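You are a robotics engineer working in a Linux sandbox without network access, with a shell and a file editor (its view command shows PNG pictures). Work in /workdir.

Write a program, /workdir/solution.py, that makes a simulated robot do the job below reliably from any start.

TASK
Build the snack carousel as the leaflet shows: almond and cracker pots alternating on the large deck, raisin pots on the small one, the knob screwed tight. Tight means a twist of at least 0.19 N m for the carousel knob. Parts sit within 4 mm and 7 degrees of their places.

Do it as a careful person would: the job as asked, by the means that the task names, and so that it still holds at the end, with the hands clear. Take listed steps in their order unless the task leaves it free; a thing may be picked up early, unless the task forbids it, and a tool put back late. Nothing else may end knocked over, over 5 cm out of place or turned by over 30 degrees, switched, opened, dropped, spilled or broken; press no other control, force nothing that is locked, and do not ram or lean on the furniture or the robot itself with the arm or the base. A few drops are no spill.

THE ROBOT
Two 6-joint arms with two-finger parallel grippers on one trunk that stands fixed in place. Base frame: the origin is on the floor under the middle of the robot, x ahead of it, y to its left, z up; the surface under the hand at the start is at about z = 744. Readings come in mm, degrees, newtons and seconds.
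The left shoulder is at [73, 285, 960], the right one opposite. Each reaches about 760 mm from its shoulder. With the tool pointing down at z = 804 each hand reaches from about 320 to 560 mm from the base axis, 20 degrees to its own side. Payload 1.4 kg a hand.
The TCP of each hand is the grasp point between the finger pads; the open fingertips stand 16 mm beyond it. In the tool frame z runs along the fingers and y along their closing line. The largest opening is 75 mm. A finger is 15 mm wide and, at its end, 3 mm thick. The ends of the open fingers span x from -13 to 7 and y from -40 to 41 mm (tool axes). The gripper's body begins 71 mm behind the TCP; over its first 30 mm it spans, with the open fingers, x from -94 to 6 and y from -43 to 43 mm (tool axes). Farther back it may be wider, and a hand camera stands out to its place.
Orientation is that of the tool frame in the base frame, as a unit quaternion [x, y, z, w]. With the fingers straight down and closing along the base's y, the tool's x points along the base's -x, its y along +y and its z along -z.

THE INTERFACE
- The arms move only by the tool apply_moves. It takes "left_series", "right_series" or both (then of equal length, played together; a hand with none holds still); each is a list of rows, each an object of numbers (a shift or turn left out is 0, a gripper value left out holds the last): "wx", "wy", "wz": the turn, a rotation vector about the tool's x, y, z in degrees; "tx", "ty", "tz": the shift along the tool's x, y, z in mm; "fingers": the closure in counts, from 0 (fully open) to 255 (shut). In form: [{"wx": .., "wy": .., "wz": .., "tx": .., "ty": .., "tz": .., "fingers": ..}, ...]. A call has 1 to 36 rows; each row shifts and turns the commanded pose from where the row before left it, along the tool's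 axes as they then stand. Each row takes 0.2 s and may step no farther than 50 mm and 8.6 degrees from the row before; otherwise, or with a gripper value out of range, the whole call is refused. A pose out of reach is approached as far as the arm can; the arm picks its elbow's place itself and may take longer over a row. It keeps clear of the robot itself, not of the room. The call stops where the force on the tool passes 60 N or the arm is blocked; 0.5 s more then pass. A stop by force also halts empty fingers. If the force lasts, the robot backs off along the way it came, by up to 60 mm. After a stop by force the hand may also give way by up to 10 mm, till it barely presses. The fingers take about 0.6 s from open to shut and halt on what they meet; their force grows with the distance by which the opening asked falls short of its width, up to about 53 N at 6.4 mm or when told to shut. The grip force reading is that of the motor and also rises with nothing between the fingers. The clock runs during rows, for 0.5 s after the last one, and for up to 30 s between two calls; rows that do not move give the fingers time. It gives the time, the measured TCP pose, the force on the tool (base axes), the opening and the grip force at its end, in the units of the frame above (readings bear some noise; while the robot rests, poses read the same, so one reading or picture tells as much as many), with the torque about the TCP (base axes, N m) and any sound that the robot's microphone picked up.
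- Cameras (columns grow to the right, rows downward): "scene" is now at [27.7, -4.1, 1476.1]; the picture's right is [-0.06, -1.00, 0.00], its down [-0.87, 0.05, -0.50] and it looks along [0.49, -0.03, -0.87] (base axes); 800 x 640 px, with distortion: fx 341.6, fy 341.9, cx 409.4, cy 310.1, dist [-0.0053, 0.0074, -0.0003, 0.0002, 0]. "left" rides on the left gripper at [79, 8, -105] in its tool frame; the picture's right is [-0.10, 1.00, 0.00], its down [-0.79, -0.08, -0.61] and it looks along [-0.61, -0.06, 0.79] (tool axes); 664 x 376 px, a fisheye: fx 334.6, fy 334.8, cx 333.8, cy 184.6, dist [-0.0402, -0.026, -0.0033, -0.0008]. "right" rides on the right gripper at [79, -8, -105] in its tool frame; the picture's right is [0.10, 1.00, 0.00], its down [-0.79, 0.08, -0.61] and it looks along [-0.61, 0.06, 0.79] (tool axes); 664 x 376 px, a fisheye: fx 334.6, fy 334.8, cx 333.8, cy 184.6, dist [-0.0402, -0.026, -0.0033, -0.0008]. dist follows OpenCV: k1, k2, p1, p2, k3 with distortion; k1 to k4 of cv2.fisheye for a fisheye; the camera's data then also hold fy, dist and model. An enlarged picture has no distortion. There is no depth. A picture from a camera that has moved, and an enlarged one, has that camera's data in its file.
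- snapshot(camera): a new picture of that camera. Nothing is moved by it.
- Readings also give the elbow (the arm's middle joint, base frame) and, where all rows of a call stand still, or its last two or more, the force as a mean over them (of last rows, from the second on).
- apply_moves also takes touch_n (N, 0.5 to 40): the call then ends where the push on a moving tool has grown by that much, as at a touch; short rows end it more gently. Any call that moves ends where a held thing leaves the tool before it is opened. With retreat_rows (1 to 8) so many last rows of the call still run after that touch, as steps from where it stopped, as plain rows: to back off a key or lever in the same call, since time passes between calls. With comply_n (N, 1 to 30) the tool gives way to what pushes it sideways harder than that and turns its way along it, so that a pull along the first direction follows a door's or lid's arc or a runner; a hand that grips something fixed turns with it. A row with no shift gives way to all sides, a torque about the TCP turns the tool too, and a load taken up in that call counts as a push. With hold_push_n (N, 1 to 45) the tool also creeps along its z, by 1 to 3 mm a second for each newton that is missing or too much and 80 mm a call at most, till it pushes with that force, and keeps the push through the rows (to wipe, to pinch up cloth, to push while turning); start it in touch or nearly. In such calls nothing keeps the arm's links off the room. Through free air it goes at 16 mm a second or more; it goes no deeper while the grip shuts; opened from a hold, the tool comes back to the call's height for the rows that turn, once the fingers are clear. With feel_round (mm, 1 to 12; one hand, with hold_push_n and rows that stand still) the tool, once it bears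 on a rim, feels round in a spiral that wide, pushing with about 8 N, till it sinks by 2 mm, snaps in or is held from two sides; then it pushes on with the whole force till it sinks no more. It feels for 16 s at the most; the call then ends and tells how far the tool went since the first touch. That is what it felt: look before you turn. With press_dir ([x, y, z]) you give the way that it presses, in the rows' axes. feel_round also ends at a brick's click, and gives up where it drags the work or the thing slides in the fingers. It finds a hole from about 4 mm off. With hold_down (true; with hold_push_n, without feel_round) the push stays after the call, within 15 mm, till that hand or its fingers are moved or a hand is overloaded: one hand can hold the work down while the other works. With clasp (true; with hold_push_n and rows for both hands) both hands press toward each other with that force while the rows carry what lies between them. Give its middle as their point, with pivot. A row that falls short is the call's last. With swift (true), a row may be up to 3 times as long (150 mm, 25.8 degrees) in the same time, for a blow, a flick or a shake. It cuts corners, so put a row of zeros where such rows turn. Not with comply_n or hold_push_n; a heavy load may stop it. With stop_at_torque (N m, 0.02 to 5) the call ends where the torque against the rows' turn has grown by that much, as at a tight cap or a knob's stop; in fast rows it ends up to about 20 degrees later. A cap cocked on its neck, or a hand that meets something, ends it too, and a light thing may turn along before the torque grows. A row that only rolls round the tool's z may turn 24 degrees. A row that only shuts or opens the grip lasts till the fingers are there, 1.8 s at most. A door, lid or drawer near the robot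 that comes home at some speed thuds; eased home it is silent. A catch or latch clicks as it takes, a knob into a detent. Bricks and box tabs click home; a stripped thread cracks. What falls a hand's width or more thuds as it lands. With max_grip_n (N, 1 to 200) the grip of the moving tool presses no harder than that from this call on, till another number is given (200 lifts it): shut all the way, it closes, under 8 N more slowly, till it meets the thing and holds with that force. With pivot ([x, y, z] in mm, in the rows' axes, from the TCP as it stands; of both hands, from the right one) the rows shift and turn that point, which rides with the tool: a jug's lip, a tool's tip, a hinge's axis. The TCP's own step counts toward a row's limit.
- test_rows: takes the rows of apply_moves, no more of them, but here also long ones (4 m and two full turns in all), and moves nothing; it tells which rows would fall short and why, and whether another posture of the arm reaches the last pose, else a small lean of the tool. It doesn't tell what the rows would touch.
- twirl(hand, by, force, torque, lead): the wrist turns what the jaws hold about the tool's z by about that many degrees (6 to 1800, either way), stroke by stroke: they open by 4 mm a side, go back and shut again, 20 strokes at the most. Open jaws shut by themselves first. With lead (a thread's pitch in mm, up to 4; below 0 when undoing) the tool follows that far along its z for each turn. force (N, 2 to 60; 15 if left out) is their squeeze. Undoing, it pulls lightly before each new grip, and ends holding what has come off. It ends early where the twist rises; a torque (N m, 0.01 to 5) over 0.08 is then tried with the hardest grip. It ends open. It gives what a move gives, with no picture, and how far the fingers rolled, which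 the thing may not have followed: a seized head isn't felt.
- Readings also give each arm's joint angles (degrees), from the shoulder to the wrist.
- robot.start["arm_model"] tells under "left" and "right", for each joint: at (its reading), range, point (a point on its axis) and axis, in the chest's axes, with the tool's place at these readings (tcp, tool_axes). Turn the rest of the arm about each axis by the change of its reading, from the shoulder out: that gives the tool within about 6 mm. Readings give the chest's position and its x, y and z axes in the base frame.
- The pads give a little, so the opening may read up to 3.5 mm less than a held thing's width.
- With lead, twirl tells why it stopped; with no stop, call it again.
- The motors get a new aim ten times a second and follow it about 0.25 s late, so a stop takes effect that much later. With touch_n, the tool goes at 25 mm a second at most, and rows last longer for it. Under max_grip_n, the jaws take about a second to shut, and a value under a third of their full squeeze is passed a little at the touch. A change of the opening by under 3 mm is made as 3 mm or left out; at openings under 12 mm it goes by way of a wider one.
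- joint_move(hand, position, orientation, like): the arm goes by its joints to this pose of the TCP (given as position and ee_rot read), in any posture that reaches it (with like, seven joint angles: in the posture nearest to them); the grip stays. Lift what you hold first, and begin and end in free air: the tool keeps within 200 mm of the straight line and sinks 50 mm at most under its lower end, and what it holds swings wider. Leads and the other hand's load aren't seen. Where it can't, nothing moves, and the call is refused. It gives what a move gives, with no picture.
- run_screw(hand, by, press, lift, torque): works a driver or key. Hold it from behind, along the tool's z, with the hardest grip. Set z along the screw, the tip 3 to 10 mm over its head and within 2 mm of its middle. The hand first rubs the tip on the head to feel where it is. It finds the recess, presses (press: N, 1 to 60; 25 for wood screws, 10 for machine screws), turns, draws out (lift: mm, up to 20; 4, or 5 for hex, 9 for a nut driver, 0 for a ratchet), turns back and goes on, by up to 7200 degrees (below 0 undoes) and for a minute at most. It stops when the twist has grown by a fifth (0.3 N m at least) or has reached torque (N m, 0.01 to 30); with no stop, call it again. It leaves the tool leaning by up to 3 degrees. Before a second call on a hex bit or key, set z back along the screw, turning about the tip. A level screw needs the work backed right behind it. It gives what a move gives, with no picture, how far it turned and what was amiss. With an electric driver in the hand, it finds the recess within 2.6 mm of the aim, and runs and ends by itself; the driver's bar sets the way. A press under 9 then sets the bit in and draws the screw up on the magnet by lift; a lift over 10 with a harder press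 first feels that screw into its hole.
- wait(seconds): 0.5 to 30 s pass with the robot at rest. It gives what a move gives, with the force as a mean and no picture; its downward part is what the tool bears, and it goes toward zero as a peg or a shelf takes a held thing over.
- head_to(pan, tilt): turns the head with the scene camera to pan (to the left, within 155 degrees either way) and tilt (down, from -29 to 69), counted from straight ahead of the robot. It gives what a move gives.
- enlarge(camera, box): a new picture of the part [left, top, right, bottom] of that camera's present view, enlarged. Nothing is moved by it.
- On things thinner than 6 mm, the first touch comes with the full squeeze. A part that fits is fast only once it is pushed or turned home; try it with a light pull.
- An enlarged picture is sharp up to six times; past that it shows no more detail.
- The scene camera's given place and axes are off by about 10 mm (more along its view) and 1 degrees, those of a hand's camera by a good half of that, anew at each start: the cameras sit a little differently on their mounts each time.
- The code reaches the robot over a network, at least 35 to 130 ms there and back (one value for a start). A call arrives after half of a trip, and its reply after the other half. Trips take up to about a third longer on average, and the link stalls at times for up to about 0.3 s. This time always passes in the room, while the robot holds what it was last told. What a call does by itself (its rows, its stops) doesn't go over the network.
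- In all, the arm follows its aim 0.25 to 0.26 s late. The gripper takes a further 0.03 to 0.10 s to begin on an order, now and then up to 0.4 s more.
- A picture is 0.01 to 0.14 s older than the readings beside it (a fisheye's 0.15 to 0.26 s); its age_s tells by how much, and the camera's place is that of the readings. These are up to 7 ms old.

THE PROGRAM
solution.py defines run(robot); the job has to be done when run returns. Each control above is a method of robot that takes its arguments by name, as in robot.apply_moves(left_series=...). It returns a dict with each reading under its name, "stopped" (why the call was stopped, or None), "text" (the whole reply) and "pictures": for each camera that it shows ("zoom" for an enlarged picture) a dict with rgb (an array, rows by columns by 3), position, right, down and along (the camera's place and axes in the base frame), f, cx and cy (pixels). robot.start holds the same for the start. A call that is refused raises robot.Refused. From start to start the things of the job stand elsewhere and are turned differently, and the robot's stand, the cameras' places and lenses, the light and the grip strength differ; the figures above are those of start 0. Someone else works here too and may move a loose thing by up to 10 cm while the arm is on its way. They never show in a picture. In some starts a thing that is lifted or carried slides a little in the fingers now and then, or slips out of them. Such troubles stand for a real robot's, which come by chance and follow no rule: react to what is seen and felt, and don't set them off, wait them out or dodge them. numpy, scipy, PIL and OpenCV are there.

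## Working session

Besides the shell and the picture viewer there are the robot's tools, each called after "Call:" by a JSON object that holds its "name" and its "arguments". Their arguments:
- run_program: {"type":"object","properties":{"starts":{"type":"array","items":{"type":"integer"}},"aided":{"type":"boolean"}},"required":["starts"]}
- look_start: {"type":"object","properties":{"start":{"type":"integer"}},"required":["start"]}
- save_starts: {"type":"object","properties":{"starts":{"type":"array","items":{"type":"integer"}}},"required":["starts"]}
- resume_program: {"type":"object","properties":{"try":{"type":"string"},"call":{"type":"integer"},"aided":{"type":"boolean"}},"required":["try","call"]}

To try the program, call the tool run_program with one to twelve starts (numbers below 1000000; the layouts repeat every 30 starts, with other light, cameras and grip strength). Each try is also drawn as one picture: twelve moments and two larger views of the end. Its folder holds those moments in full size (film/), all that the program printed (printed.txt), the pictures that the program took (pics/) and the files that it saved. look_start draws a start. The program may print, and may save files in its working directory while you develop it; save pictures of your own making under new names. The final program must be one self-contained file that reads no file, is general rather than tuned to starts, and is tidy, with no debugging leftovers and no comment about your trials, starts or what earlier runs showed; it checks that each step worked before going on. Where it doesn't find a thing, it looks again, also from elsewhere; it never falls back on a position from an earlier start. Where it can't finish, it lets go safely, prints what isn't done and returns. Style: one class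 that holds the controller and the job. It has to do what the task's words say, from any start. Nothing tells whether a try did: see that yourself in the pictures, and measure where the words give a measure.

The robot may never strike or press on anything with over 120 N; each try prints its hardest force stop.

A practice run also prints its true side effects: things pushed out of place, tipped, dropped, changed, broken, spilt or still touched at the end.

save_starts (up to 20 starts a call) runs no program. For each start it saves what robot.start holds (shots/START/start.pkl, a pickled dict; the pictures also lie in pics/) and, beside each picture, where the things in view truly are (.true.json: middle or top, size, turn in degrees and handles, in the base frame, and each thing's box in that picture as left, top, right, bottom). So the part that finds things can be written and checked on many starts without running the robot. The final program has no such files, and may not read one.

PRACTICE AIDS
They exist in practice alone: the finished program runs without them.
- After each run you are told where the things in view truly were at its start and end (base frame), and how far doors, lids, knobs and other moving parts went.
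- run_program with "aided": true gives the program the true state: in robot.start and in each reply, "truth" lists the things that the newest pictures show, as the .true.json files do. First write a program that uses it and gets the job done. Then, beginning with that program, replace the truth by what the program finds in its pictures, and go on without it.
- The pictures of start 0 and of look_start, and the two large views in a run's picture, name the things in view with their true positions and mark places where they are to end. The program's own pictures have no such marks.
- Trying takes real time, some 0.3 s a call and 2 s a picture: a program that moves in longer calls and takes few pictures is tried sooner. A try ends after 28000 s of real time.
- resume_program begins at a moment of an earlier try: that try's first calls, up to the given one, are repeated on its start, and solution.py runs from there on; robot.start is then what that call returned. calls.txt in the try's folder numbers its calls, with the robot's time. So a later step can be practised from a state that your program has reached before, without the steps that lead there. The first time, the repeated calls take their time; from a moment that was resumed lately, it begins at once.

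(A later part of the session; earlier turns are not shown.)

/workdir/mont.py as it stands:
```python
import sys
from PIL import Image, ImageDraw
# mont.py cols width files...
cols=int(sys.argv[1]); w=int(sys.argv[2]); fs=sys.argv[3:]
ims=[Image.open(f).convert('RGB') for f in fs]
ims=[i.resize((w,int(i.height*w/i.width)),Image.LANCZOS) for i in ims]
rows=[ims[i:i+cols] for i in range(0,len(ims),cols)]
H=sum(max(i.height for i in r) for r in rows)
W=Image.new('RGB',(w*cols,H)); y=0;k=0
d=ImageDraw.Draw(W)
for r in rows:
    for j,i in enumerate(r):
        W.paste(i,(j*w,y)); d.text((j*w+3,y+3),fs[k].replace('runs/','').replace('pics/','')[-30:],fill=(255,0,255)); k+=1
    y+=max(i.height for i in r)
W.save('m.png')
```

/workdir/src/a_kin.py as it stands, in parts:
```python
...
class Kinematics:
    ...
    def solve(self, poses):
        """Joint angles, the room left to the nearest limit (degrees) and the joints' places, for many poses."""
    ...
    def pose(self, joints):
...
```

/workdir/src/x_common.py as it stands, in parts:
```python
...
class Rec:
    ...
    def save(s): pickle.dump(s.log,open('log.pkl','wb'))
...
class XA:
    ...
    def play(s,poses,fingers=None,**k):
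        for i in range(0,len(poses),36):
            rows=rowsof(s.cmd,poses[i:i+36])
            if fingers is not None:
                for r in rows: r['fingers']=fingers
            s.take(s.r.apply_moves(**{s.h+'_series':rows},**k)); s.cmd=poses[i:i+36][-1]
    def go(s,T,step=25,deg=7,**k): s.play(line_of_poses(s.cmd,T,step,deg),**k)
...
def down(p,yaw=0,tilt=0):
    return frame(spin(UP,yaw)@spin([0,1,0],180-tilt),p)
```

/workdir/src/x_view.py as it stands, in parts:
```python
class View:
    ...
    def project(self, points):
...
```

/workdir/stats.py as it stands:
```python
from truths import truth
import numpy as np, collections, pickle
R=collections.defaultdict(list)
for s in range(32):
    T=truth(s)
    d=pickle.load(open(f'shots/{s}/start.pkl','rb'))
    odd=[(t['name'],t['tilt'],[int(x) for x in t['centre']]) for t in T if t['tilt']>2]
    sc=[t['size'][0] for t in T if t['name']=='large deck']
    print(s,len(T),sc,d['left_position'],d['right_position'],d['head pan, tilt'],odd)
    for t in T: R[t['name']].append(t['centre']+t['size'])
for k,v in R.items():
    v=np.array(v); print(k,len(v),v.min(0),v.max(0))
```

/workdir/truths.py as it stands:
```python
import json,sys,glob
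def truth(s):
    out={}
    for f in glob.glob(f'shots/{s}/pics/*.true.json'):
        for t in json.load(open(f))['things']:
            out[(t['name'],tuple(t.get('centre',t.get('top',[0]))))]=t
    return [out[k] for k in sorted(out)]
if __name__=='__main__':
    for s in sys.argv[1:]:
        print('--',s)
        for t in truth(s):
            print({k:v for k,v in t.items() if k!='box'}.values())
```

View /workdir/m.png

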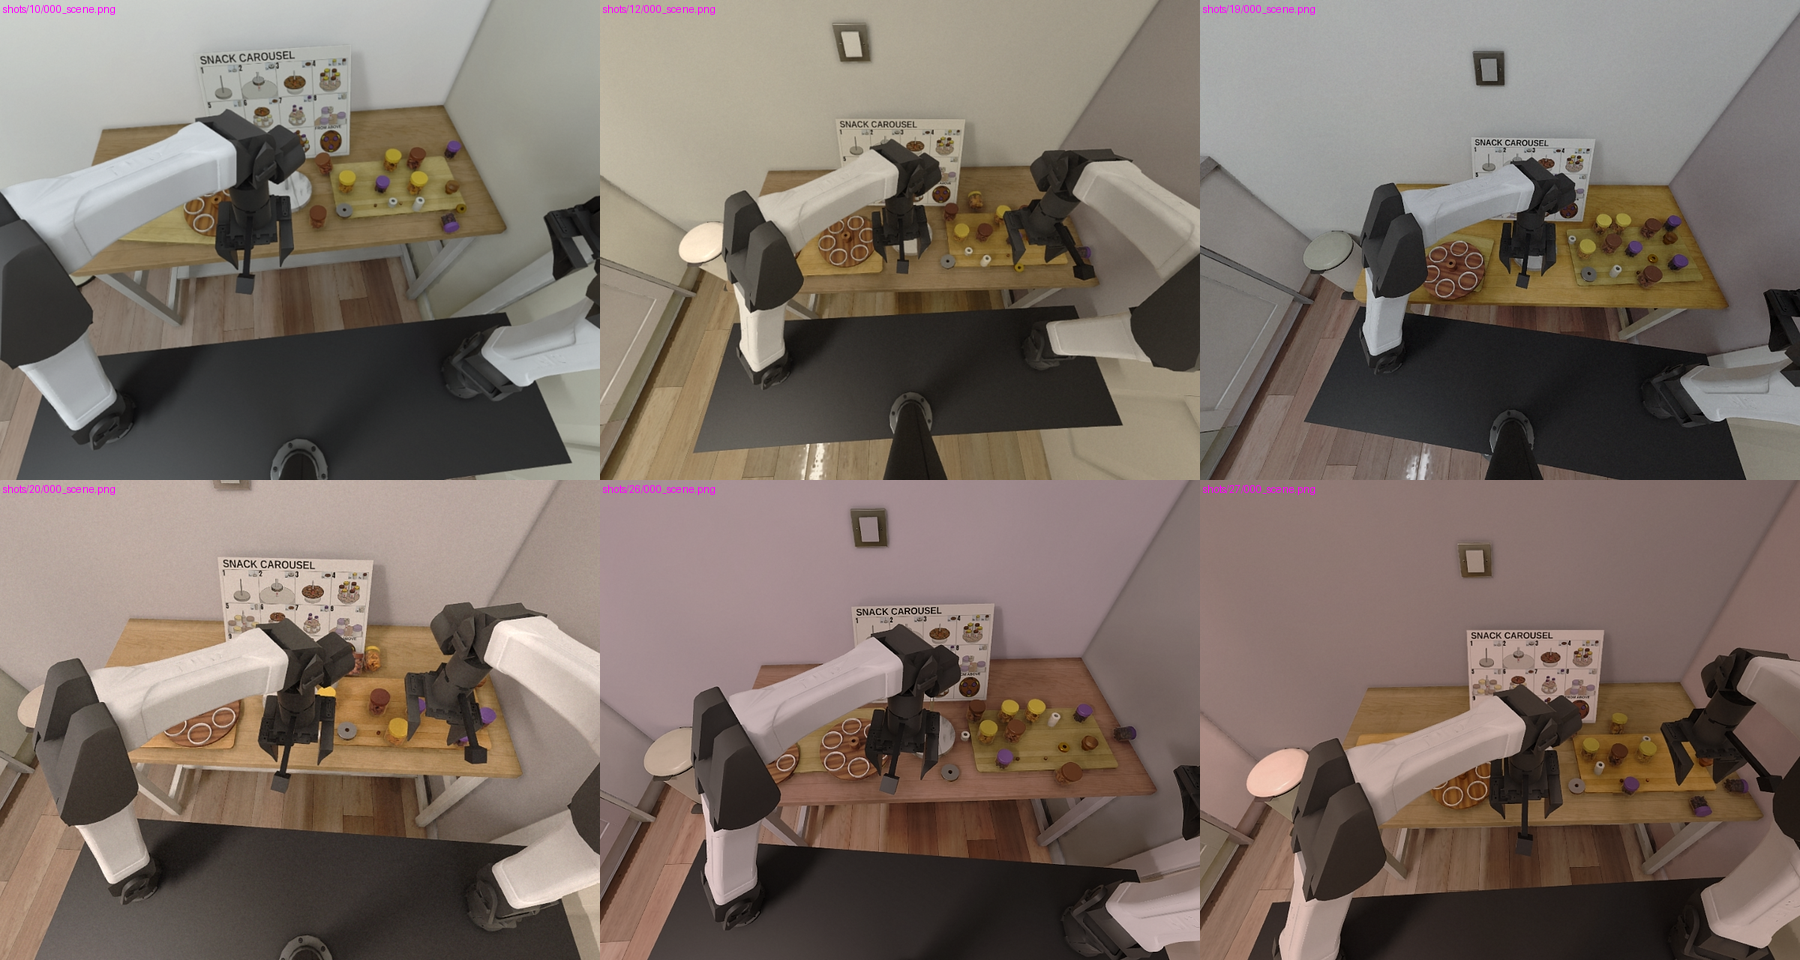

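```bash
cd /workdir; python3 mont.py 3 664 runs/006_start5/pics/0[12]*.png runs/006_start6/pics/01*.png runs/006_start{5,6,10}/pics/005*.png; cat runs/006_start5/calls.txt | tr '\n' ';'
```

```text
1 4.0 s apply_moves;2 6.0 s apply_moves;3 6.0 s snapshot;4 6.1 s enlarge;5 6.2 s enlarge;6 6.2 s enlarge;7 6.3 s enlarge;8 8.7 s apply_moves;9 9.7 s wait;10 9.8 s snapshot;11 11.4 s apply_moves;12 12.4 s wait;13 12.5 s snapshot;14 14.2 s apply_moves;15 15.3 s wait;16 15.3 s snapshot;17 17.5 s apply_moves;18 18.6 s wait;19 18.6 s snapshot;20 21.4 s apply_moves;21 22.5 s wait;22 22.5 s snapshot;23 24.7 s apply_moves;24 25.8 s wait;25 25.8 s snapshot;
```

View /workdir/m.png

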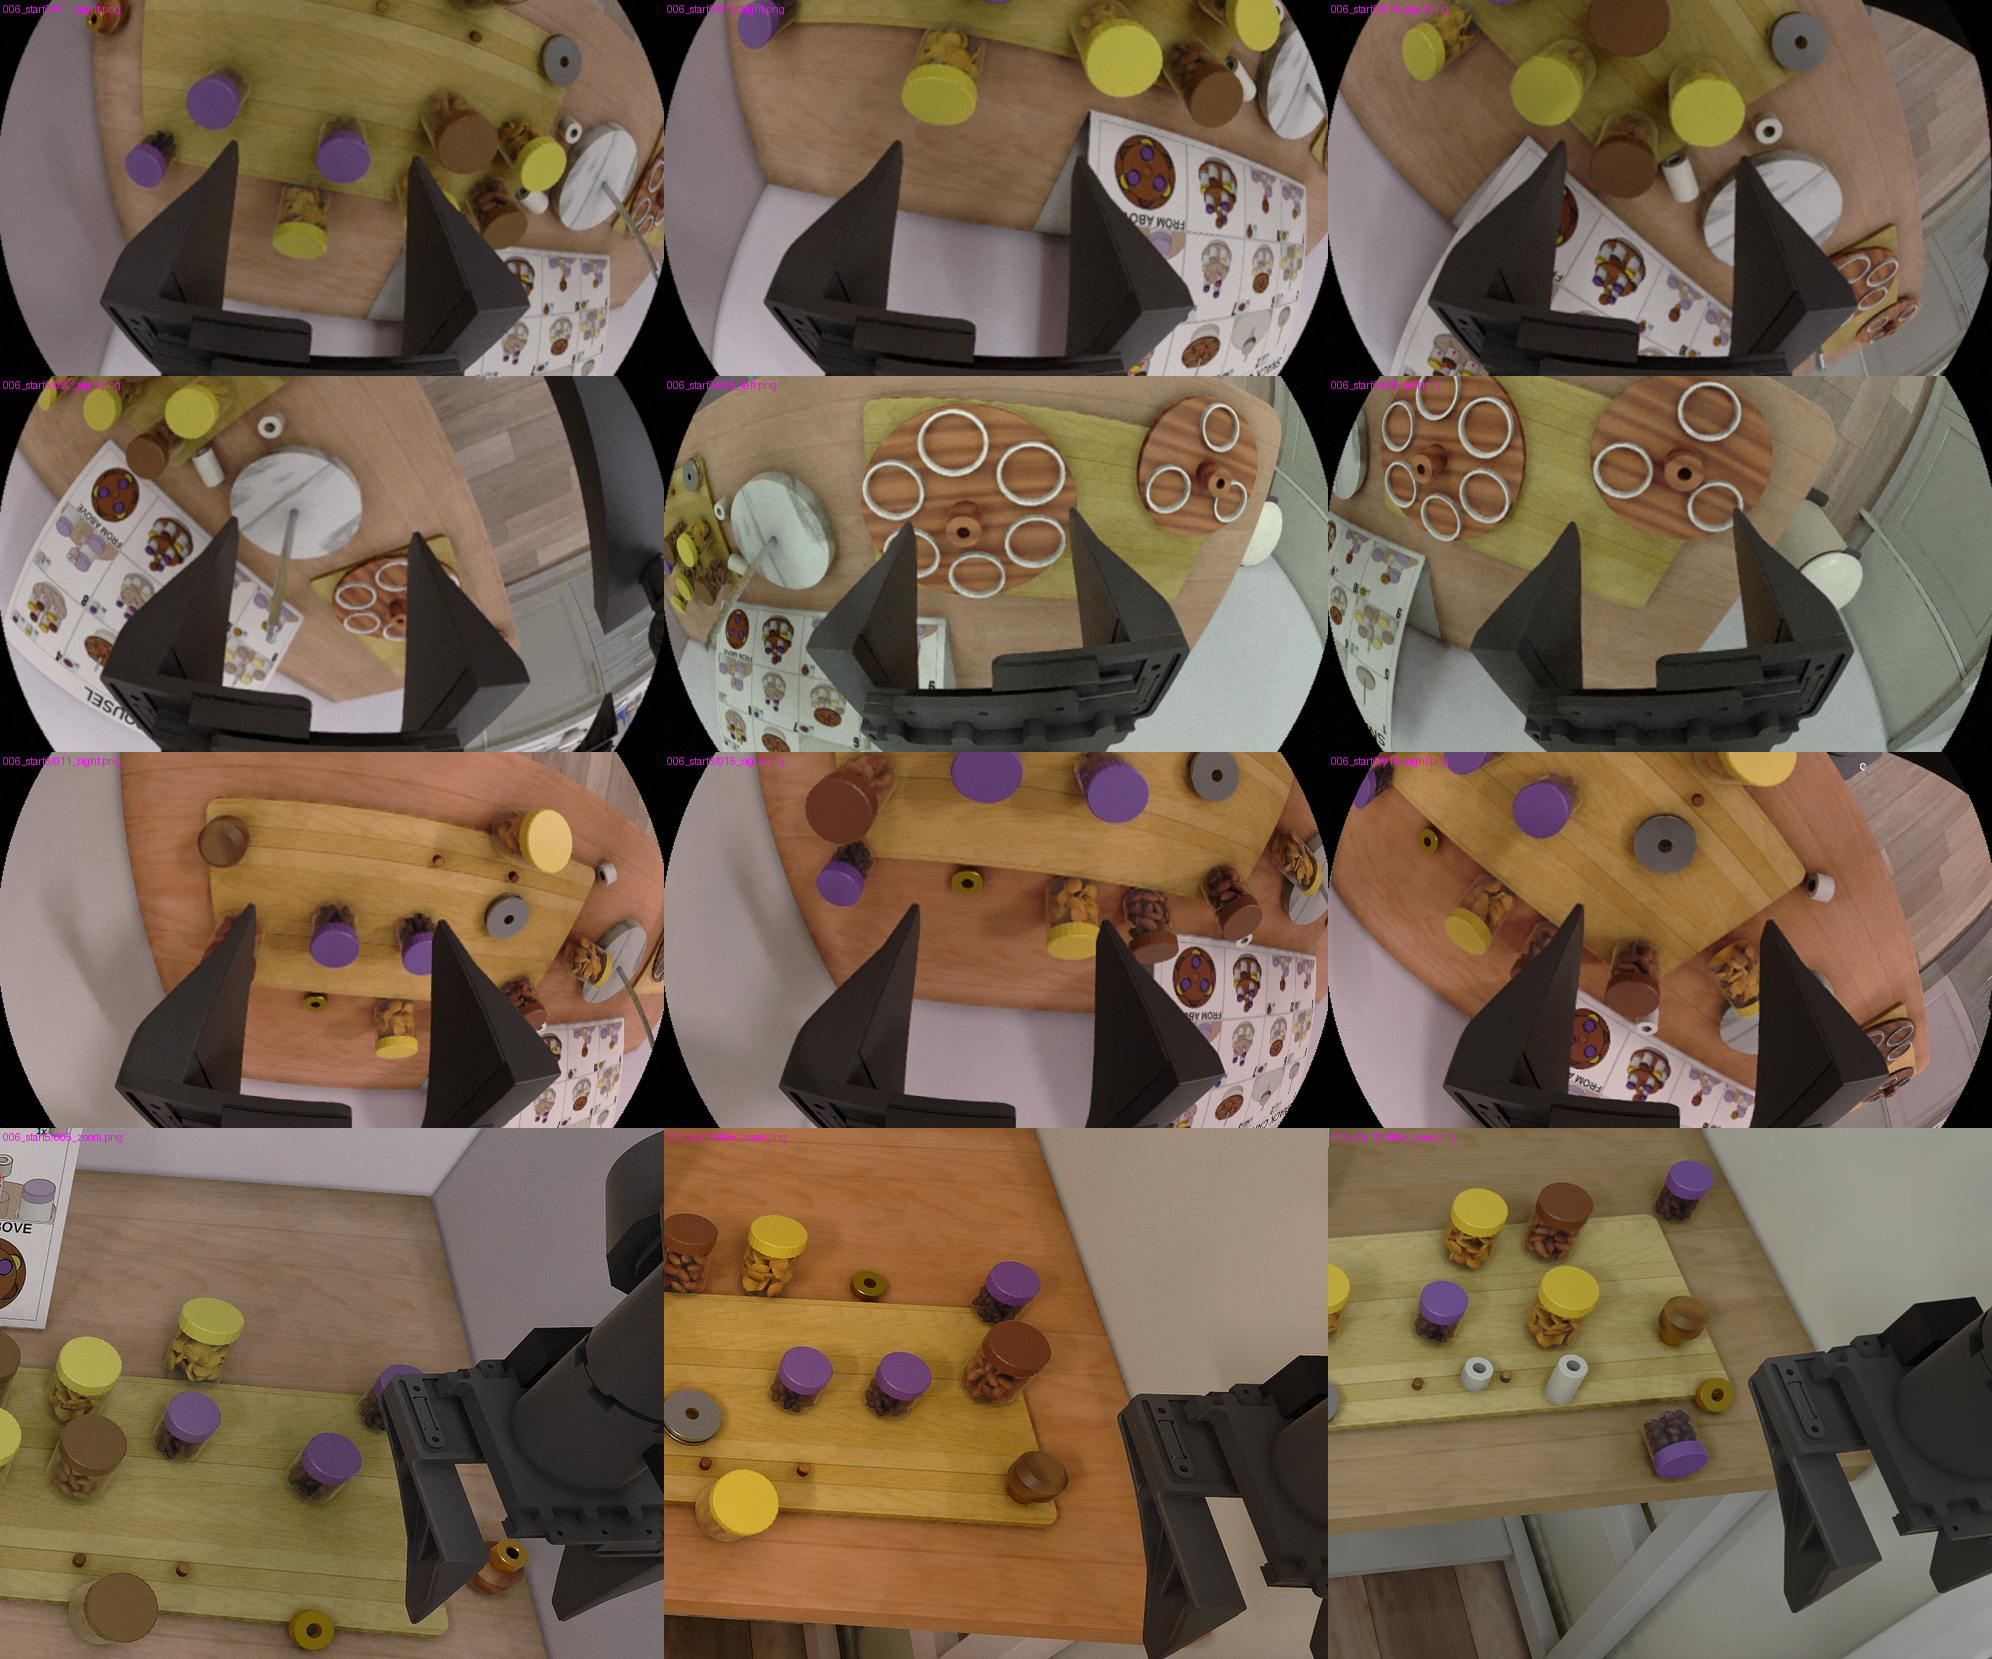

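```bash
cd /workdir
cat > src/x2.py <<'E'
def jgo(a,q):
    q0=a.K.solve(a.cmd[None])[0][0]; n=int(np.abs(np.array(q)-q0).sum()/6)+1
    a.play([a.K.pose(q0+(np.array(q)-q0)*(i+1)/n) for i in range(n)])
def run(robot):
    robot=Rec(robot); a=XA(robot,'right'); b=XA(robot,'left')
    b.go(down([230,330,990])); 
    PARK=[-15,-38,92,80,90,0]
    jgo(a,PARK); jgo(b,PARK)
    v=View(robot.snapshot(camera='scene')['pictures']['scene'])
    for y in (-450,-170,110,400):
        c=v.project(np.array([485,y,760.])); h=v.focal[0]*0.26
        robot.enlarge(camera='scene',box=[int(c[0]-h*1.25),int(c[1]-h),int(c[0]+h*1.25),int(c[1]+h)])
    for arm,P in ((a,down([400,-350,900])),(a,down([520,-330,890],0,12)),(a,down([450,-200,900],40,0)),(a,down([400,-150,880],-30,0)),(a,down([400,-60,985],45,15)),(a,None),(b,down([400,250,900])),(b,down([420,440,900],20)),(b,down([420,50,985],-45,15))):
        if P is None: jgo(arm,PARK); continue
        jgo(arm,arm.K.solve(P[None])[0][0]); robot.wait(seconds=0.5); robot.snapshot(camera=arm.h)
        if P[2,3]>950 or arm is b: robot.enlarge(camera=arm.h,box=[180,0,480,300])
    for f in (0,130,245):
        b.go(b.cmd,fingers=f);robot.wait(seconds=0.5); robot.enlarge(camera='left',box=[200,60,460,320])
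    for n,k,r in robot.log:
        if 'leant' in r['text'] or r['stopped']: print(r['text'])
    robot.save()
E
cat src/a_kin.py src/x_common.py src/x_view.py src/x2.py > solution.py
python3 - <<'E'
from truths import truth
import numpy as np, collections
R=collections.defaultdict(list)
for s in range(30):
    T=truth(s); D=[t['size'][0] for t in T if t['name']=='large deck'][0]
    for t in T: R[t['name']].append(np.array(t['size'])*200/D)
for k,v in R.items(): print(k,np.mean(v,0).round(2),np.std(v,0).round(2))
E
```

```text
almond pot [47.52 47.52 59.45] [0.29 0.29 0.28]
brass collar [28.73 27.24  9.34] [0.31 0.28 0.25]
carousel knob [37.58 37.58 39.6 ] [0.28 0.28 0.28]
cracker pot [47.52 47.52 59.45] [0.29 0.29 0.28]
large deck [200.   200.    37.58] [0.   0.   0.28]
long spacer [23.83 22.61 39.6 ] [0.28 0.29 0.28]
raisin pot [39.6  39.6  45.57] [0.28 0.28 0.29]
short spacer [23.83 22.61 17.7 ] [0.28 0.29 0.27]
small deck [154.5 154.5  33.7] [0.36 0.36 0.29]
thrust bearing [47.52 45.24 11.9 ] [0.29 0.3  0.32]
```

Call:
{"name": "run_program", "arguments": {"starts": [12,13,14,16,18,20,22,23,24,25,26,27], "aided": true}}

```text
start 12: the program ran to its end; ended at 64 s after 46 calls; force stops 0; side effects: none; picture: runs/007_start12/film.png
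truly, at the start (base frame, mm): thrust bearing middle [345.0, -146.0, 753.0], turned -139.0 degrees; large deck middle [444.0, 191.0, 769.0], turned 10.0 degrees; almond pot middle [522.0, -175.0, 780.0], turned 169.0 degrees; cracker pot middle [582.0, -281.0, 765.0], turned 87.0 degrees; almond pot middle [499.0, -433.0, 780.0], turned 118.0 degrees; cracker pot middle [501.0, -355.0, 780.0], turned 78.0 degrees; almond pot middle [432.0, -275.0, 780.0], turned -122.0 degrees; cracker pot middle [434.0, -197.0, 780.0], turned -162.0 degrees; long spacer middle [335.0, -264.0, 770.0], turned 0.0 degrees; small deck middle [421.0, 427.0, 767.0], turned 87.0 degrees; raisin pot middle [485.0, -527.0, 773.0], turned 52.0 degrees; raisin pot middle [410.0, -375.0, 773.0], turned -72.0 degrees; raisin pot middle [354.0, -588.0, 761.0], turned 175.0 degrees; short spacer middle [376.0, -218.0, 759.0], turned -144.0 degrees; brass collar middle [314.0, -375.0, 751.0], turned -120.0 degrees; carousel knob middle [417.0, -441.0, 770.0], turned 168.0 degrees
truly, at the end (base frame, mm): thrust bearing middle [345.0, -146.0, 753.0], turned -139.0 degrees; large deck middle [444.0, 191.0, 769.0], turned 10.0 degrees; almond pot middle [522.0, -175.0, 780.0], turned 169.0 degrees; cracker pot middle [582.0, -281.0, 765.0], turned 87.0 degrees; almond pot middle [499.0, -433.0, 780.0], turned 118.0 degrees; cracker pot middle [501.0, -355.0, 780.0], turned 78.0 degrees; almond pot middle [432.0, -275.0, 780.0], turned -122.0 degrees; cracker pot middle [434.0, -197.0, 780.0], turned -162.0 degrees; long spacer middle [335.0, -264.0, 770.0], turned 0.0 degrees; raisin pot middle [485.0, -527.0, 773.0], turned 52.0 degrees; raisin pot middle [410.0, -375.0, 773.0], turned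 -72.0 degrees; raisin pot middle [354.0, -588.0, 761.0], turned 175.0 degrees; short spacer middle [376.0, -218.0, 759.0], turned -144.0 degrees; brass collar middle [314.0, -375.0, 751.0], turned -120.0 degrees; carousel knob middle [417.0, -441.0, 770.0], turned 168.0 degrees; marble foot middle [454.0, -28.0, 834.0], turned -92.0 degrees

start 13: the program ran to its end; ended at 62 s after 46 calls; force stops 0; side effects: none; picture: runs/007_start13/film.png
truly, at the start (base frame, mm): thrust bearing middle [416.0, -134.0, 753.0], turned -91.0 degrees; large deck middle [517.0, 299.0, 766.0], turned -80.0 degrees; almond pot middle [577.0, -71.0, 773.0], turned 86.0 degrees; cracker pot middle [595.0, -224.0, 778.0], turned -175.0 degrees; almond pot middle [501.0, -380.0, 778.0], turned 49.0 degrees; cracker pot middle [589.0, -304.0, 778.0], turned -92.0 degrees; almond pot middle [489.0, -216.0, 778.0], turned -121.0 degrees; cracker pot middle [488.0, -127.0, 778.0], turned 92.0 degrees; long spacer middle [630.0, -161.0, 749.0], turned -96.0 degrees; small deck middle [461.0, 499.0, 763.0], turned 2.0 degrees; raisin pot middle [442.0, -540.0, 758.0], turned 178.0 degrees; raisin pot middle [488.0, -296.0, 771.0], turned -81.0 degrees; raisin pot middle [330.0, -217.0, 758.0], turned 91.0 degrees; short spacer middle [391.0, -298.0, 756.0], turned -63.0 degrees; brass collar middle [403.0, -432.0, 752.0], turned 152.0 degrees; carousel knob middle [540.0, -486.0, 768.0], turned -35.0 degrees
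truly, at the end (base frame, mm): thrust bearing middle [416.0, -134.0, 753.0], turned -91.0 degrees; large deck middle [517.0, 299.0, 766.0], turned -80.0 degrees; almond pot middle [577.0, -71.0, 773.0], turned 86.0 degrees; cracker pot middle [595.0, -224.0, 778.0], turned -175.0 degrees; almond pot middle [501.0, -380.0, 778.0], turned 49.0 degrees; cracker pot middle [589.0, -304.0, 778.0], turned -92.0 degrees; almond pot middle [489.0, -216.0, 778.0], turned -121.0 degrees; cracker pot middle [488.0, -127.0, 778.0], turned 92.0 degrees; long spacer middle [630.0, -161.0, 749.0], turned -96.0 degrees; small deck middle [461.0, 499.0, 763.0], turned 2.0 degrees; raisin pot middle [442.0, -540.0, 758.0], turned 178.0 degrees; raisin pot middle [488.0, -296.0, 771.0], turned -81.0 degrees; raisin pot middle [330.0, -217.0, 758.0], turned 91.0 degrees; short spacer middle [391.0, -298.0, 756.0], turned -63.0 degrees; brass collar middle [403.0, -432.0, 752.0], turned 152.0 degrees; carousel knob middle [540.0, -486.0, 768.0], turned -35.0 degrees

start 14: the program ran to its end; ended at 61 s after 46 calls; force stops 0; side effects: none; picture: runs/007_start14/film.png
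truly, at the start (base frame, mm): thrust bearing middle [370.0, -71.0, 760.0], turned 41.0 degrees; large deck middle [399.0, 263.0, 776.0], turned -1.0 degrees; almond pot middle [376.0, -327.0, 787.0], turned -14.0 degrees; cracker pot middle [575.0, -197.0, 783.0], turned 173.0 degrees; almond pot middle [550.0, -374.0, 787.0], turned -88.0 degrees; cracker pot middle [510.0, -57.0, 779.0], turned 3.0 degrees; almond pot middle [412.0, -180.0, 787.0], turned 68.0 degrees; cracker pot middle [551.0, -276.0, 787.0], turned -10.0 degrees; long spacer middle [569.0, -141.0, 769.0], turned 123.0 degrees; small deck middle [522.0, 521.0, 774.0], turned -170.0 degrees; raisin pot middle [537.0, -454.0, 781.0], turned 161.0 degrees; raisin pot middle [455.0, -276.0, 781.0], turned -79.0 degrees; raisin pot middle [398.0, -512.0, 769.0], turned -175.0 degrees; short spacer middle [445.0, -103.0, 767.0], turned -94.0 degrees; brass collar middle [341.0, -391.0, 758.0], turned 123.0 degrees; carousel knob middle [422.0, -407.0, 778.0], turned -96.0 degrees
truly, at the end (base frame, mm): thrust bearing middle [370.0, -71.0, 760.0], turned 41.0 degrees; large deck middle [399.0, 263.0, 776.0], turned -1.0 degrees; almond pot middle [376.0, -327.0, 787.0], turned -14.0 degrees; cracker pot middle [575.0, -197.0, 783.0], turned 173.0 degrees; almond pot middle [550.0, -374.0, 787.0], turned -88.0 degrees; cracker pot middle [510.0, -57.0, 779.0], turned 3.0 degrees; almond pot middle [412.0, -180.0, 787.0], turned 68.0 degrees; cracker pot middle [551.0, -276.0, 787.0], turned -10.0 degrees; long spacer middle [569.0, -141.0, 769.0], turned 123.0 degrees; raisin pot middle [537.0, -454.0, 781.0], turned 161.0 degrees; raisin pot middle [455.0, -276.0, 781.0], turned -79.0 degrees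; raisin pot middle [398.0, -512.0, 769.0], turned -175.0 degrees; short spacer middle [445.0, -103.0, 767.0], turned -94.0 degrees; brass collar middle [341.0, -391.0, 758.0], turned 123.0 degrees; carousel knob middle [422.0, -407.0, 778.0], turned -96.0 degrees; marble foot middle [465.0, 49.0, 841.0], turned -89.0 degrees

start 16: the program ran to its end; ended at 62 s after 46 calls; force stops 0; side effects: none; picture: runs/007_start16/film.png
truly, at the start (base frame, mm): thrust bearing middle [368.0, -195.0, 757.0], turned 179.0 degrees; large deck middle [422.0, 248.0, 769.0], turned -82.0 degrees; almond pot middle [595.0, -115.0, 778.0], turned 112.0 degrees; cracker pot middle [568.0, -199.0, 781.0], turned -88.0 degrees; almond pot middle [559.0, -401.0, 781.0], turned -124.0 degrees; cracker pot middle [544.0, -295.0, 781.0], turned 84.0 degrees; almond pot middle [466.0, -222.0, 781.0], turned -116.0 degrees; cracker pot middle [460.0, -143.0, 781.0], turned -156.0 degrees; long spacer middle [452.0, -85.0, 762.0], turned -130.0 degrees; small deck middle [399.0, 479.0, 767.0], turned -65.0 degrees; raisin pot middle [554.0, -489.0, 774.0], turned -130.0 degrees; raisin pot middle [472.0, -300.0, 774.0], turned -76.0 degrees; raisin pot middle [362.0, -472.0, 769.0], turned 34.0 degrees; short spacer middle [366.0, -137.0, 760.0], turned -28.0 degrees; brass collar middle [499.0, -473.0, 755.0], turned 100.0 degrees; carousel knob middle [475.0, -398.0, 771.0], turned 96.0 degrees
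truly, at the end (base frame, mm): thrust bearing middle [368.0, -195.0, 757.0], turned 179.0 degrees; large deck middle [422.0, 248.0, 769.0], turned -82.0 degrees; almond pot middle [595.0, -115.0, 778.0], turned 112.0 degrees; cracker pot middle [568.0, -199.0, 781.0], turned -88.0 degrees; almond pot middle [559.0, -401.0, 781.0], turned -124.0 degrees; cracker pot middle [544.0, -295.0, 781.0], turned 84.0 degrees; almond pot middle [466.0, -222.0, 781.0], turned -116.0 degrees; cracker pot middle [460.0, -143.0, 781.0], turned -156.0 degrees; long spacer middle [452.0, -85.0, 762.0], turned -130.0 degrees; raisin pot middle [554.0, -489.0, 774.0], turned -130.0 degrees; raisin pot middle [472.0, -300.0, 774.0], turned -76.0 degrees; raisin pot middle [362.0, -472.0, 769.0], turned 34.0 degrees; short spacer middle [366.0, -137.0, 760.0], turned -28.0 degrees; brass collar middle [499.0, -473.0, 755.0], turned 100.0 degrees; carousel knob middle [475.0, -398.0, 771.0], turned 96.0 degrees; marble foot middle [462.0, 25.0, 836.0], turned -86.0 degrees

start 18: the program ran to its end; ended at 63 s after 46 calls; force stops 0; side effects: none; picture: runs/007_start18/film.png
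truly, at the start (base frame, mm): thrust bearing middle [370.0, -99.0, 740.0], turned 4.0 degrees; large deck middle [404.0, 238.0, 762.0], turned 155.0 degrees; almond pot middle [561.0, -146.0, 772.0], turned 3.0 degrees; cracker pot middle [565.0, -221.0, 772.0], turned 43.0 degrees; almond pot middle [490.0, -381.0, 772.0], turned 109.0 degrees; cracker pot middle [344.0, -200.0, 757.0], turned 94.0 degrees; almond pot middle [496.0, -225.0, 772.0], turned -117.0 degrees; cracker pot middle [480.0, -93.0, 768.0], turned 85.0 degrees; long spacer middle [570.0, -47.0, 753.0], turned 5.0 degrees; small deck middle [294.0, 487.0, 760.0], turned 6.0 degrees; raisin pot middle [654.0, -440.0, 753.0], turned 86.0 degrees; raisin pot middle [550.0, -316.0, 765.0], turned -1.0 degrees; raisin pot middle [363.0, -486.0, 753.0], turned 91.0 degrees; short spacer middle [430.0, -305.0, 751.0], turned -87.0 degrees; brass collar middle [434.0, -380.0, 747.0], turned -87.0 degrees; carousel knob middle [506.0, -466.0, 762.0], turned 129.0 degrees
truly, at the end (base frame, mm): thrust bearing middle [370.0, -99.0, 740.0], turned 4.0 degrees; large deck middle [404.0, 238.0, 762.0], turned 155.0 degrees; almond pot middle [561.0, -146.0, 772.0], turned 3.0 degrees; cracker pot middle [565.0, -221.0, 772.0], turned 43.0 degrees; almond pot middle [490.0, -381.0, 772.0], turned 109.0 degrees; cracker pot middle [344.0, -200.0, 757.0], turned 94.0 degrees; almond pot middle [496.0, -225.0, 772.0], turned -117.0 degrees; cracker pot middle [480.0, -93.0, 768.0], turned 85.0 degrees; long spacer middle [570.0, -47.0, 753.0], turned 5.0 degrees; small deck middle [294.0, 487.0, 760.0], turned 6.0 degrees; raisin pot middle [654.0, -440.0, 753.0], turned 86.0 degrees; raisin pot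 middle [550.0, -316.0, 765.0], turned -1.0 degrees; raisin pot middle [363.0, -486.0, 753.0], turned 91.0 degrees; short spacer middle [430.0, -305.0, 751.0], turned -87.0 degrees; brass collar middle [434.0, -380.0, 747.0], turned -87.0 degrees; carousel knob middle [506.0, -466.0, 762.0], turned 129.0 degrees

start 20: the program ran to its end; ended at 61 s after 46 calls; force stops 0; side effects: none; picture: runs/007_start20/film.png
truly, at the start (base frame, mm): thrust bearing middle [449.0, -75.0, 750.0], turned -89.0 degrees; large deck middle [486.0, 336.0, 764.0], turned -75.0 degrees; almond pot middle [668.0, -91.0, 775.0], turned 9.0 degrees; cracker pot middle [700.0, -150.0, 760.0], turned -89.0 degrees; almond pot middle [534.0, -361.0, 776.0], turned 25.0 degrees; cracker pot middle [437.0, -200.0, 776.0], turned 149.0 degrees; almond pot middle [528.0, -157.0, 776.0], turned -119.0 degrees; cracker pot middle [528.0, -20.0, 775.0], turned 94.0 degrees; long spacer middle [607.0, -36.0, 766.0], turned -53.0 degrees; small deck middle [452.0, 566.0, 762.0], turned -81.0 degrees; raisin pot middle [499.0, -436.0, 769.0], turned -7.0 degrees; raisin pot middle [519.0, -259.0, 769.0], turned 46.0 degrees; raisin pot middle [442.0, -369.0, 769.0], turned -63.0 degrees; short spacer middle [435.0, -4.0, 747.0], turned -5.0 degrees; brass collar middle [601.0, -369.0, 749.0], turned -35.0 degrees; carousel knob middle [629.0, -448.0, 766.0], turned -100.0 degrees
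truly, at the end (base frame, mm): thrust bearing middle [449.0, -75.0, 750.0], turned -89.0 degrees; large deck middle [486.0, 336.0, 764.0], turned -75.0 degrees; almond pot middle [668.0, -91.0, 775.0], turned 9.0 degrees; cracker pot middle [700.0, -150.0, 760.0], turned -89.0 degrees; almond pot middle [534.0, -361.0, 776.0], turned 25.0 degrees; cracker pot middle [437.0, -200.0, 776.0], turned 149.0 degrees; almond pot middle [528.0, -157.0, 776.0], turned -119.0 degrees; cracker pot middle [528.0, -20.0, 775.0], turned 94.0 degrees; long spacer middle [607.0, -36.0, 766.0], turned -53.0 degrees; small deck middle [452.0, 566.0, 762.0], turned -81.0 degrees; raisin pot middle [499.0, -436.0, 769.0], turned -7.0 degrees; raisin pot middle [519.0, -259.0, 769.0], turned 46.0 degrees; raisin pot middle [442.0, -369.0, 769.0], turned -63.0 degrees; short spacer middle [435.0, -4.0, 747.0], turned -5.0 degrees; brass collar middle [601.0, -369.0, 749.0], turned -35.0 degrees; carousel knob middle [629.0, -448.0, 766.0], turned -100.0 degrees

start 22: the program ran to its end; ended at 64 s after 46 calls; force stops 0; side effects: none; picture: runs/007_start22/film.png
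truly, at the start (base frame, mm): thrust bearing middle [409.0, -112.0, 753.0], turned -91.0 degrees; large deck middle [479.0, 276.0, 767.0], turned 167.0 degrees; almond pot middle [581.0, -101.0, 778.0], turned 51.0 degrees; cracker pot middle [485.0, -53.0, 775.0], turned -88.0 degrees; almond pot middle [653.0, -442.0, 762.0], turned -91.0 degrees; cracker pot middle [564.0, -275.0, 778.0], turned 81.0 degrees; almond pot middle [598.0, -211.0, 778.0], turned 7.0 degrees; cracker pot middle [485.0, -127.0, 778.0], turned -157.0 degrees; long spacer middle [600.0, -42.0, 758.0], turned 14.0 degrees; small deck middle [416.0, 523.0, 765.0], turned 128.0 degrees; raisin pot middle [523.0, -420.0, 771.0], turned 1.0 degrees; raisin pot middle [459.0, -252.0, 771.0], turned -13.0 degrees; raisin pot middle [480.0, -482.0, 771.0], turned -101.0 degrees; short spacer middle [408.0, -18.0, 746.0], turned 130.0 degrees; brass collar middle [454.0, -393.0, 752.0], turned 26.0 degrees; carousel knob middle [392.0, -397.0, 768.0], turned 0.0 degrees
truly, at the end (base frame, mm): thrust bearing middle [409.0, -112.0, 753.0], turned -91.0 degrees; large deck middle [479.0, 276.0, 767.0], turned 167.0 degrees; almond pot middle [581.0, -101.0, 778.0], turned 51.0 degrees; cracker pot middle [485.0, -53.0, 775.0], turned -88.0 degrees; almond pot middle [653.0, -442.0, 762.0], turned -91.0 degrees; cracker pot middle [564.0, -275.0, 778.0], turned 81.0 degrees; almond pot middle [598.0, -211.0, 778.0], turned 7.0 degrees; cracker pot middle [485.0, -127.0, 778.0], turned -157.0 degrees; long spacer middle [600.0, -42.0, 758.0], turned 14.0 degrees; small deck middle [416.0, 523.0, 765.0], turned 128.0 degrees; raisin pot middle [523.0, -420.0, 771.0], turned 1.0 degrees;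 raisin pot middle [459.0, -252.0, 771.0], turned -13.0 degrees; raisin pot middle [480.0, -482.0, 771.0], turned -101.0 degrees; short spacer middle [408.0, -18.0, 746.0], turned 130.0 degrees; brass collar middle [454.0, -393.0, 752.0], turned 26.0 degrees; carousel knob middle [392.0, -397.0, 768.0], turned 0.0 degrees

start 23: the program ran to its end; ended at 60 s after 46 calls; force stops 0; side effects: none; picture: runs/007_start23/film.png
truly, at the start (base frame, mm): thrust bearing middle [363.0, 19.0, 744.0], turned -86.0 degrees; large deck middle [447.0, 297.0, 766.0], turned -67.0 degrees; almond pot middle [546.0, -97.0, 776.0], turned 3.0 degrees; cracker pot middle [604.0, -246.0, 772.0], turned 76.0 degrees; almond pot middle [557.0, -328.0, 776.0], turned 123.0 degrees; cracker pot middle [326.0, -218.0, 761.0], turned 95.0 degrees; almond pot middle [479.0, -178.0, 776.0], turned -117.0 degrees; cracker pot middle [475.0, -101.0, 776.0], turned -157.0 degrees; long spacer middle [523.0, -44.0, 757.0], turned -167.0 degrees; small deck middle [430.0, 539.0, 764.0], turned 62.0 degrees; raisin pot middle [417.0, -385.0, 769.0], turned -98.0 degrees; raisin pot middle [467.0, -43.0, 760.0], turned 179.0 degrees; raisin pot middle [470.0, -317.0, 769.0], turned -151.0 degrees; short spacer middle [370.0, -55.0, 746.0], turned 175.0 degrees; brass collar middle [442.0, -441.0, 751.0], turned 127.0 degrees; carousel knob middle [527.0, -504.0, 757.0], turned 90.0 degrees
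truly, at the end (base frame, mm): thrust bearing middle [363.0, 19.0, 744.0], turned -86.0 degrees; large deck middle [447.0, 297.0, 766.0], turned -67.0 degrees; almond pot middle [546.0, -97.0, 776.0], turned 3.0 degrees; cracker pot middle [604.0, -246.0, 772.0], turned 76.0 degrees; almond pot middle [557.0, -328.0, 776.0], turned 123.0 degrees; cracker pot middle [326.0, -218.0, 761.0], turned 95.0 degrees; almond pot middle [479.0, -178.0, 776.0], turned -117.0 degrees; cracker pot middle [475.0, -101.0, 776.0], turned -157.0 degrees; long spacer middle [523.0, -44.0, 757.0], turned -167.0 degrees; raisin pot middle [417.0, -385.0, 769.0], turned -98.0 degrees; raisin pot middle [467.0, -43.0, 760.0], turned 179.0 degrees; raisin pot middle [470.0, -317.0, 769.0], turned -151.0 degrees; short spacer middle [370.0, -55.0, 746.0], turned 175.0 degrees; brass collar middle [442.0, -441.0, 751.0], turned 127.0 degrees; carousel knob middle [527.0, -504.0, 757.0], turned 90.0 degrees; marble foot middle [482.0, 71.0, 830.0], turned -87.0 degrees

start 24: the program ran to its end; ended at 62 s after 46 calls; force stops 0; side effects: none; picture: runs/007_start24/film.png
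truly, at the start (base frame, mm): thrust bearing middle [454.0, -227.0, 764.0], turned -84.0 degrees; large deck middle [458.0, 192.0, 777.0], turned 147.0 degrees; almond pot middle [631.0, -160.0, 783.0], turned -61.0 degrees; cracker pot middle [606.0, -247.0, 787.0], turned -106.0 degrees; almond pot middle [616.0, -440.0, 787.0], turned 126.0 degrees; cracker pot middle [608.0, -364.0, 787.0], turned 86.0 degrees; almond pot middle [524.0, -137.0, 772.0], turned -178.0 degrees; cracker pot middle [424.0, -83.0, 779.0], turned -114.0 degrees; long spacer middle [433.0, -143.0, 769.0], turned 7.0 degrees; small deck middle [440.0, 452.0, 775.0], turned -111.0 degrees; raisin pot middle [625.0, -531.0, 781.0], turned -54.0 degrees; raisin pot middle [539.0, -371.0, 781.0], turned -74.0 degrees; raisin pot middle [501.0, -442.0, 781.0], turned 50.0 degrees; short spacer middle [501.0, -305.0, 767.0], turned -53.0 degrees; brass collar middle [444.0, -515.0, 760.0], turned -127.0 degrees; carousel knob middle [428.0, -291.0, 778.0], turned -9.0 degrees
truly, at the end (base frame, mm): thrust bearing middle [454.0, -227.0, 764.0], turned -84.0 degrees; large deck middle [458.0, 192.0, 777.0], turned 147.0 degrees; almond pot middle [631.0, -160.0, 783.0], turned -61.0 degrees; cracker pot middle [606.0, -247.0, 787.0], turned -106.0 degrees; almond pot middle [616.0, -440.0, 787.0], turned 126.0 degrees; cracker pot middle [608.0, -364.0, 787.0], turned 86.0 degrees; almond pot middle [524.0, -137.0, 772.0], turned -178.0 degrees; cracker pot middle [424.0, -83.0, 779.0], turned -114.0 degrees; long spacer middle [433.0, -143.0, 769.0], turned 7.0 degrees; raisin pot middle [625.0, -531.0, 781.0], turned -54.0 degrees; raisin pot middle [539.0, -371.0, 781.0], turned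 -74.0 degrees; raisin pot middle [501.0, -442.0, 781.0], turned 50.0 degrees; short spacer middle [501.0, -305.0, 767.0], turned -53.0 degrees; brass collar middle [444.0, -515.0, 760.0], turned -127.0 degrees; carousel knob middle [428.0, -291.0, 778.0], turned -9.0 degrees; marble foot middle [535.0, -22.0, 841.0], turned -85.0 degrees

start 25: the program ran to its end; ended at 61 s after 46 calls; force stops 0; side effects: none; picture: runs/007_start25/film.png
truly, at the start (base frame, mm): thrust bearing middle [440.0, -150.0, 753.0], turned 92.0 degrees; large deck middle [474.0, 273.0, 766.0], turned 33.0 degrees; almond pot middle [628.0, -92.0, 773.0], turned -42.0 degrees; cracker pot middle [599.0, -216.0, 776.0], turned 35.0 degrees; almond pot middle [587.0, -396.0, 776.0], turned 146.0 degrees; cracker pot middle [471.0, -66.0, 768.0], turned -176.0 degrees; almond pot middle [530.0, -211.0, 776.0], turned -125.0 degrees; cracker pot middle [639.0, -294.0, 773.0], turned 163.0 degrees; long spacer middle [399.0, -234.0, 750.0], turned 70.0 degrees; small deck middle [485.0, 495.0, 764.0], turned 83.0 degrees; raisin pot middle [511.0, -353.0, 770.0], turned 20.0 degrees; raisin pot middle [524.0, -285.0, 770.0], turned -85.0 degrees; raisin pot middle [365.0, -429.0, 758.0], turned -90.0 degrees; short spacer middle [563.0, -78.0, 748.0], turned 109.0 degrees; brass collar middle [604.0, -497.0, 744.0], turned 69.0 degrees; carousel knob middle [465.0, -451.0, 767.0], turned 52.0 degrees
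truly, at the end (base frame, mm): thrust bearing middle [440.0, -150.0, 753.0], turned 92.0 degrees; large deck middle [474.0, 273.0, 766.0], turned 33.0 degrees; almond pot middle [628.0, -92.0, 773.0], turned -42.0 degrees; cracker pot middle [599.0, -216.0, 776.0], turned 35.0 degrees; almond pot middle [587.0, -396.0, 776.0], turned 146.0 degrees; cracker pot middle [471.0, -66.0, 768.0], turned -176.0 degrees; almond pot middle [530.0, -211.0, 776.0], turned -125.0 degrees; cracker pot middle [639.0, -294.0, 773.0], turned 163.0 degrees; long spacer middle [399.0, -234.0, 750.0], turned 70.0 degrees; raisin pot middle [511.0, -353.0, 770.0], turned 20.0 degrees; raisin pot middle [524.0, -285.0, 770.0], turned -85.0 degrees; raisin pot middle [365.0, -429.0, 758.0], turned -90.0 degrees; short spacer middle [563.0, -78.0, 748.0], turned 109.0 degrees; brass collar middle [604.0, -497.0, 744.0], turned 69.0 degrees; carousel knob middle [465.0, -451.0, 767.0], turned 52.0 degrees; marble foot middle [565.0, 37.0, 829.0], turned -95.0 degrees

start 26: the program ran to its end; ended at 65 s after 46 calls; force stops 0; side effects: none; picture: runs/007_start26/film.png
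truly, at the start (base frame, mm): thrust bearing middle [401.0, -93.0, 748.0], turned -167.0 degrees; large deck middle [463.0, 182.0, 770.0], turned 108.0 degrees; almond pot middle [596.0, -172.0, 781.0], turned -51.0 degrees; cracker pot middle [599.0, -270.0, 781.0], turned 45.0 degrees; almond pot middle [402.0, -399.0, 776.0], turned 17.0 degrees; cracker pot middle [607.0, -350.0, 781.0], turned 85.0 degrees; almond pot middle [526.0, -277.0, 781.0], turned -115.0 degrees; cracker pot middle [519.0, -198.0, 781.0], turned -155.0 degrees; long spacer middle [586.0, -408.0, 771.0], turned 111.0 degrees; small deck middle [405.0, 416.0, 768.0], turned 111.0 degrees; raisin pot middle [554.0, -608.0, 762.0], turned 9.0 degrees; raisin pot middle [437.0, -237.0, 774.0], turned -77.0 degrees; raisin pot middle [612.0, -499.0, 774.0], turned -16.0 degrees; short spacer middle [524.0, -140.0, 751.0], turned -92.0 degrees; brass collar middle [499.0, -423.0, 756.0], turned -161.0 degrees; carousel knob middle [505.0, -488.0, 771.0], turned 152.0 degrees
truly, at the end (base frame, mm): thrust bearing middle [401.0, -93.0, 748.0], turned -167.0 degrees; large deck middle [463.0, 182.0, 770.0], turned 108.0 degrees; almond pot middle [596.0, -172.0, 781.0], turned -51.0 degrees; cracker pot middle [599.0, -270.0, 781.0], turned 45.0 degrees; almond pot middle [402.0, -399.0, 776.0], turned 17.0 degrees; cracker pot middle [607.0, -350.0, 781.0], turned 85.0 degrees; almond pot middle [526.0, -277.0, 781.0], turned -115.0 degrees; cracker pot middle [519.0, -198.0, 781.0], turned -155.0 degrees; long spacer middle [586.0, -408.0, 771.0], turned 111.0 degrees; raisin pot middle [554.0, -608.0, 762.0], turned 9.0 degrees; raisin pot middle [437.0, -237.0, 774.0], turned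 -77.0 degrees; raisin pot middle [612.0, -499.0, 774.0], turned -16.0 degrees; short spacer middle [524.0, -140.0, 751.0], turned -92.0 degrees; brass collar middle [499.0, -423.0, 756.0], turned -161.0 degrees; carousel knob middle [505.0, -488.0, 771.0], turned 152.0 degrees; marble foot middle [518.0, -32.0, 837.0], turned -85.0 degrees

start 27: the program ran to its end; ended at 62 s after 46 calls; force stops 0; side effects: none; picture: runs/007_start27/film.png
truly, at the start (base frame, mm): thrust bearing middle [426.0, -208.0, 745.0], turned -53.0 degrees; large deck middle [474.0, 114.0, 761.0], turned -168.0 degrees; almond pot middle [616.0, -223.0, 768.0], turned -45.0 degrees; cracker pot middle [626.0, -380.0, 767.0], turned 20.0 degrees; almond pot middle [594.0, -620.0, 768.0], turned 2.0 degrees; cracker pot middle [511.0, -424.0, 771.0], turned -167.0 degrees; almond pot middle [505.0, -340.0, 771.0], turned -122.0 degrees; cracker pot middle [530.0, -263.0, 771.0], turned 35.0 degrees; long spacer middle [470.0, -278.0, 762.0], turned 154.0 degrees; small deck middle [479.0, 396.0, 759.0], turned 149.0 degrees; raisin pot middle [401.0, -641.0, 753.0], turned 173.0 degrees; raisin pot middle [407.0, -345.0, 765.0], turned 151.0 degrees; raisin pot middle [350.0, -518.0, 753.0], turned -93.0 degrees; short spacer middle [569.0, -455.0, 751.0], turned 179.0 degrees; brass collar middle [618.0, -556.0, 739.0], turned -79.0 degrees; carousel knob middle [480.0, -596.0, 762.0], turned 28.0 degrees
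truly, at the end (base frame, mm): thrust bearing middle [426.0, -208.0, 745.0], turned -53.0 degrees; large deck middle [474.0, 114.0, 761.0], turned -168.0 degrees; almond pot middle [616.0, -223.0, 768.0], turned -45.0 degrees; cracker pot middle [626.0, -380.0, 767.0], turned 20.0 degrees; almond pot middle [594.0, -620.0, 768.0], turned 2.0 degrees; cracker pot middle [511.0, -424.0, 771.0], turned -167.0 degrees; almond pot middle [505.0, -340.0, 771.0], turned -122.0 degrees; cracker pot middle [530.0, -263.0, 771.0], turned 35.0 degrees; long spacer middle [470.0, -278.0, 762.0], turned 154.0 degrees; small deck middle [479.0, 396.0, 759.0], turned 149.0 degrees; raisin pot middle [401.0, -641.0, 753.0], turned 173.0 degrees; raisin pot middle [407.0, -345.0, 765.0], turned 151.0 degrees; raisin pot middle [350.0, -518.0, 753.0], turned -93.0 degrees; short spacer middle [569.0, -455.0, 751.0], turned 179.0 degrees; brass collar middle [618.0, -556.0, 739.0], turned -79.0 degrees; carousel knob middle [480.0, -596.0, 762.0], turned 28.0 degrees
```

```bash
cd /workdir
ls runs/007_start20/pics/*.png | xargs -n1 basename | tr '\n' ' '; python3 - <<'E'
import pickle,glob
for s in (12,20,27):
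    L=pickle.load(open(f'runs/007_start{s}/log.pkl','rb'))
    D={}
    for n,k,r in L:
        for t in r.get('truth',[]): D[t['name']]=t
    for k,t in D.items():
        if 'pot' not in k and 'spacer' not in k and 'collar' not in k and 'bear' not in k and 'small' not in k: print(s,list(t.values()))
E
cat runs/007_start*/printed.txt | head; python3 mont.py 3 660 $(ls runs/007_start20/pics/*zoom.png | sed -n '1,3p;5,6p;8,11p')
```

```text
000_left.png 000_right.png 000_scene.png 005_scene.png 006_zoom.png 007_zoom.png 008_zoom.png 009_zoom.png 013_right.png 016_right.png 020_right.png 024_right.png 028_right.png 029_zoom.png 035_left.png 036_zoom.png 039_left.png 040_zoom.png 044_left.png 045_zoom.png 048_zoom.png 052_zoom.png 055_zoom.png 12 ['large deck', [444.0, 191.0, 769.0], [202.0, 202.0, 38.0], 10.0, 0, [750.0, 788.0]]
12 ['carousel knob', [417.0, -441.0, 770.0], [38.0, 38.0, 40.0], 168.0, 0, [750.0, 790.0]]
20 ['large deck', [486.0, 336.0, 764.0], [219.0, 219.0, 41.0], -75.0, 0, [743.0, 784.0]]
20 ['carousel knob', [629.0, -448.0, 766.0], [41.0, 41.0, 43.0], -100.0, 0, [744.0, 787.0]]
27 ['large deck', [474.0, 114.0, 761.0], [193.0, 193.0, 36.0], -168.0, 0, [743.0, 779.0]]
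27 ['carousel knob', [480.0, -596.0, 762.0], [36.0, 36.0, 38.0], 28.0, 0, [743.0, 781.0]]
```

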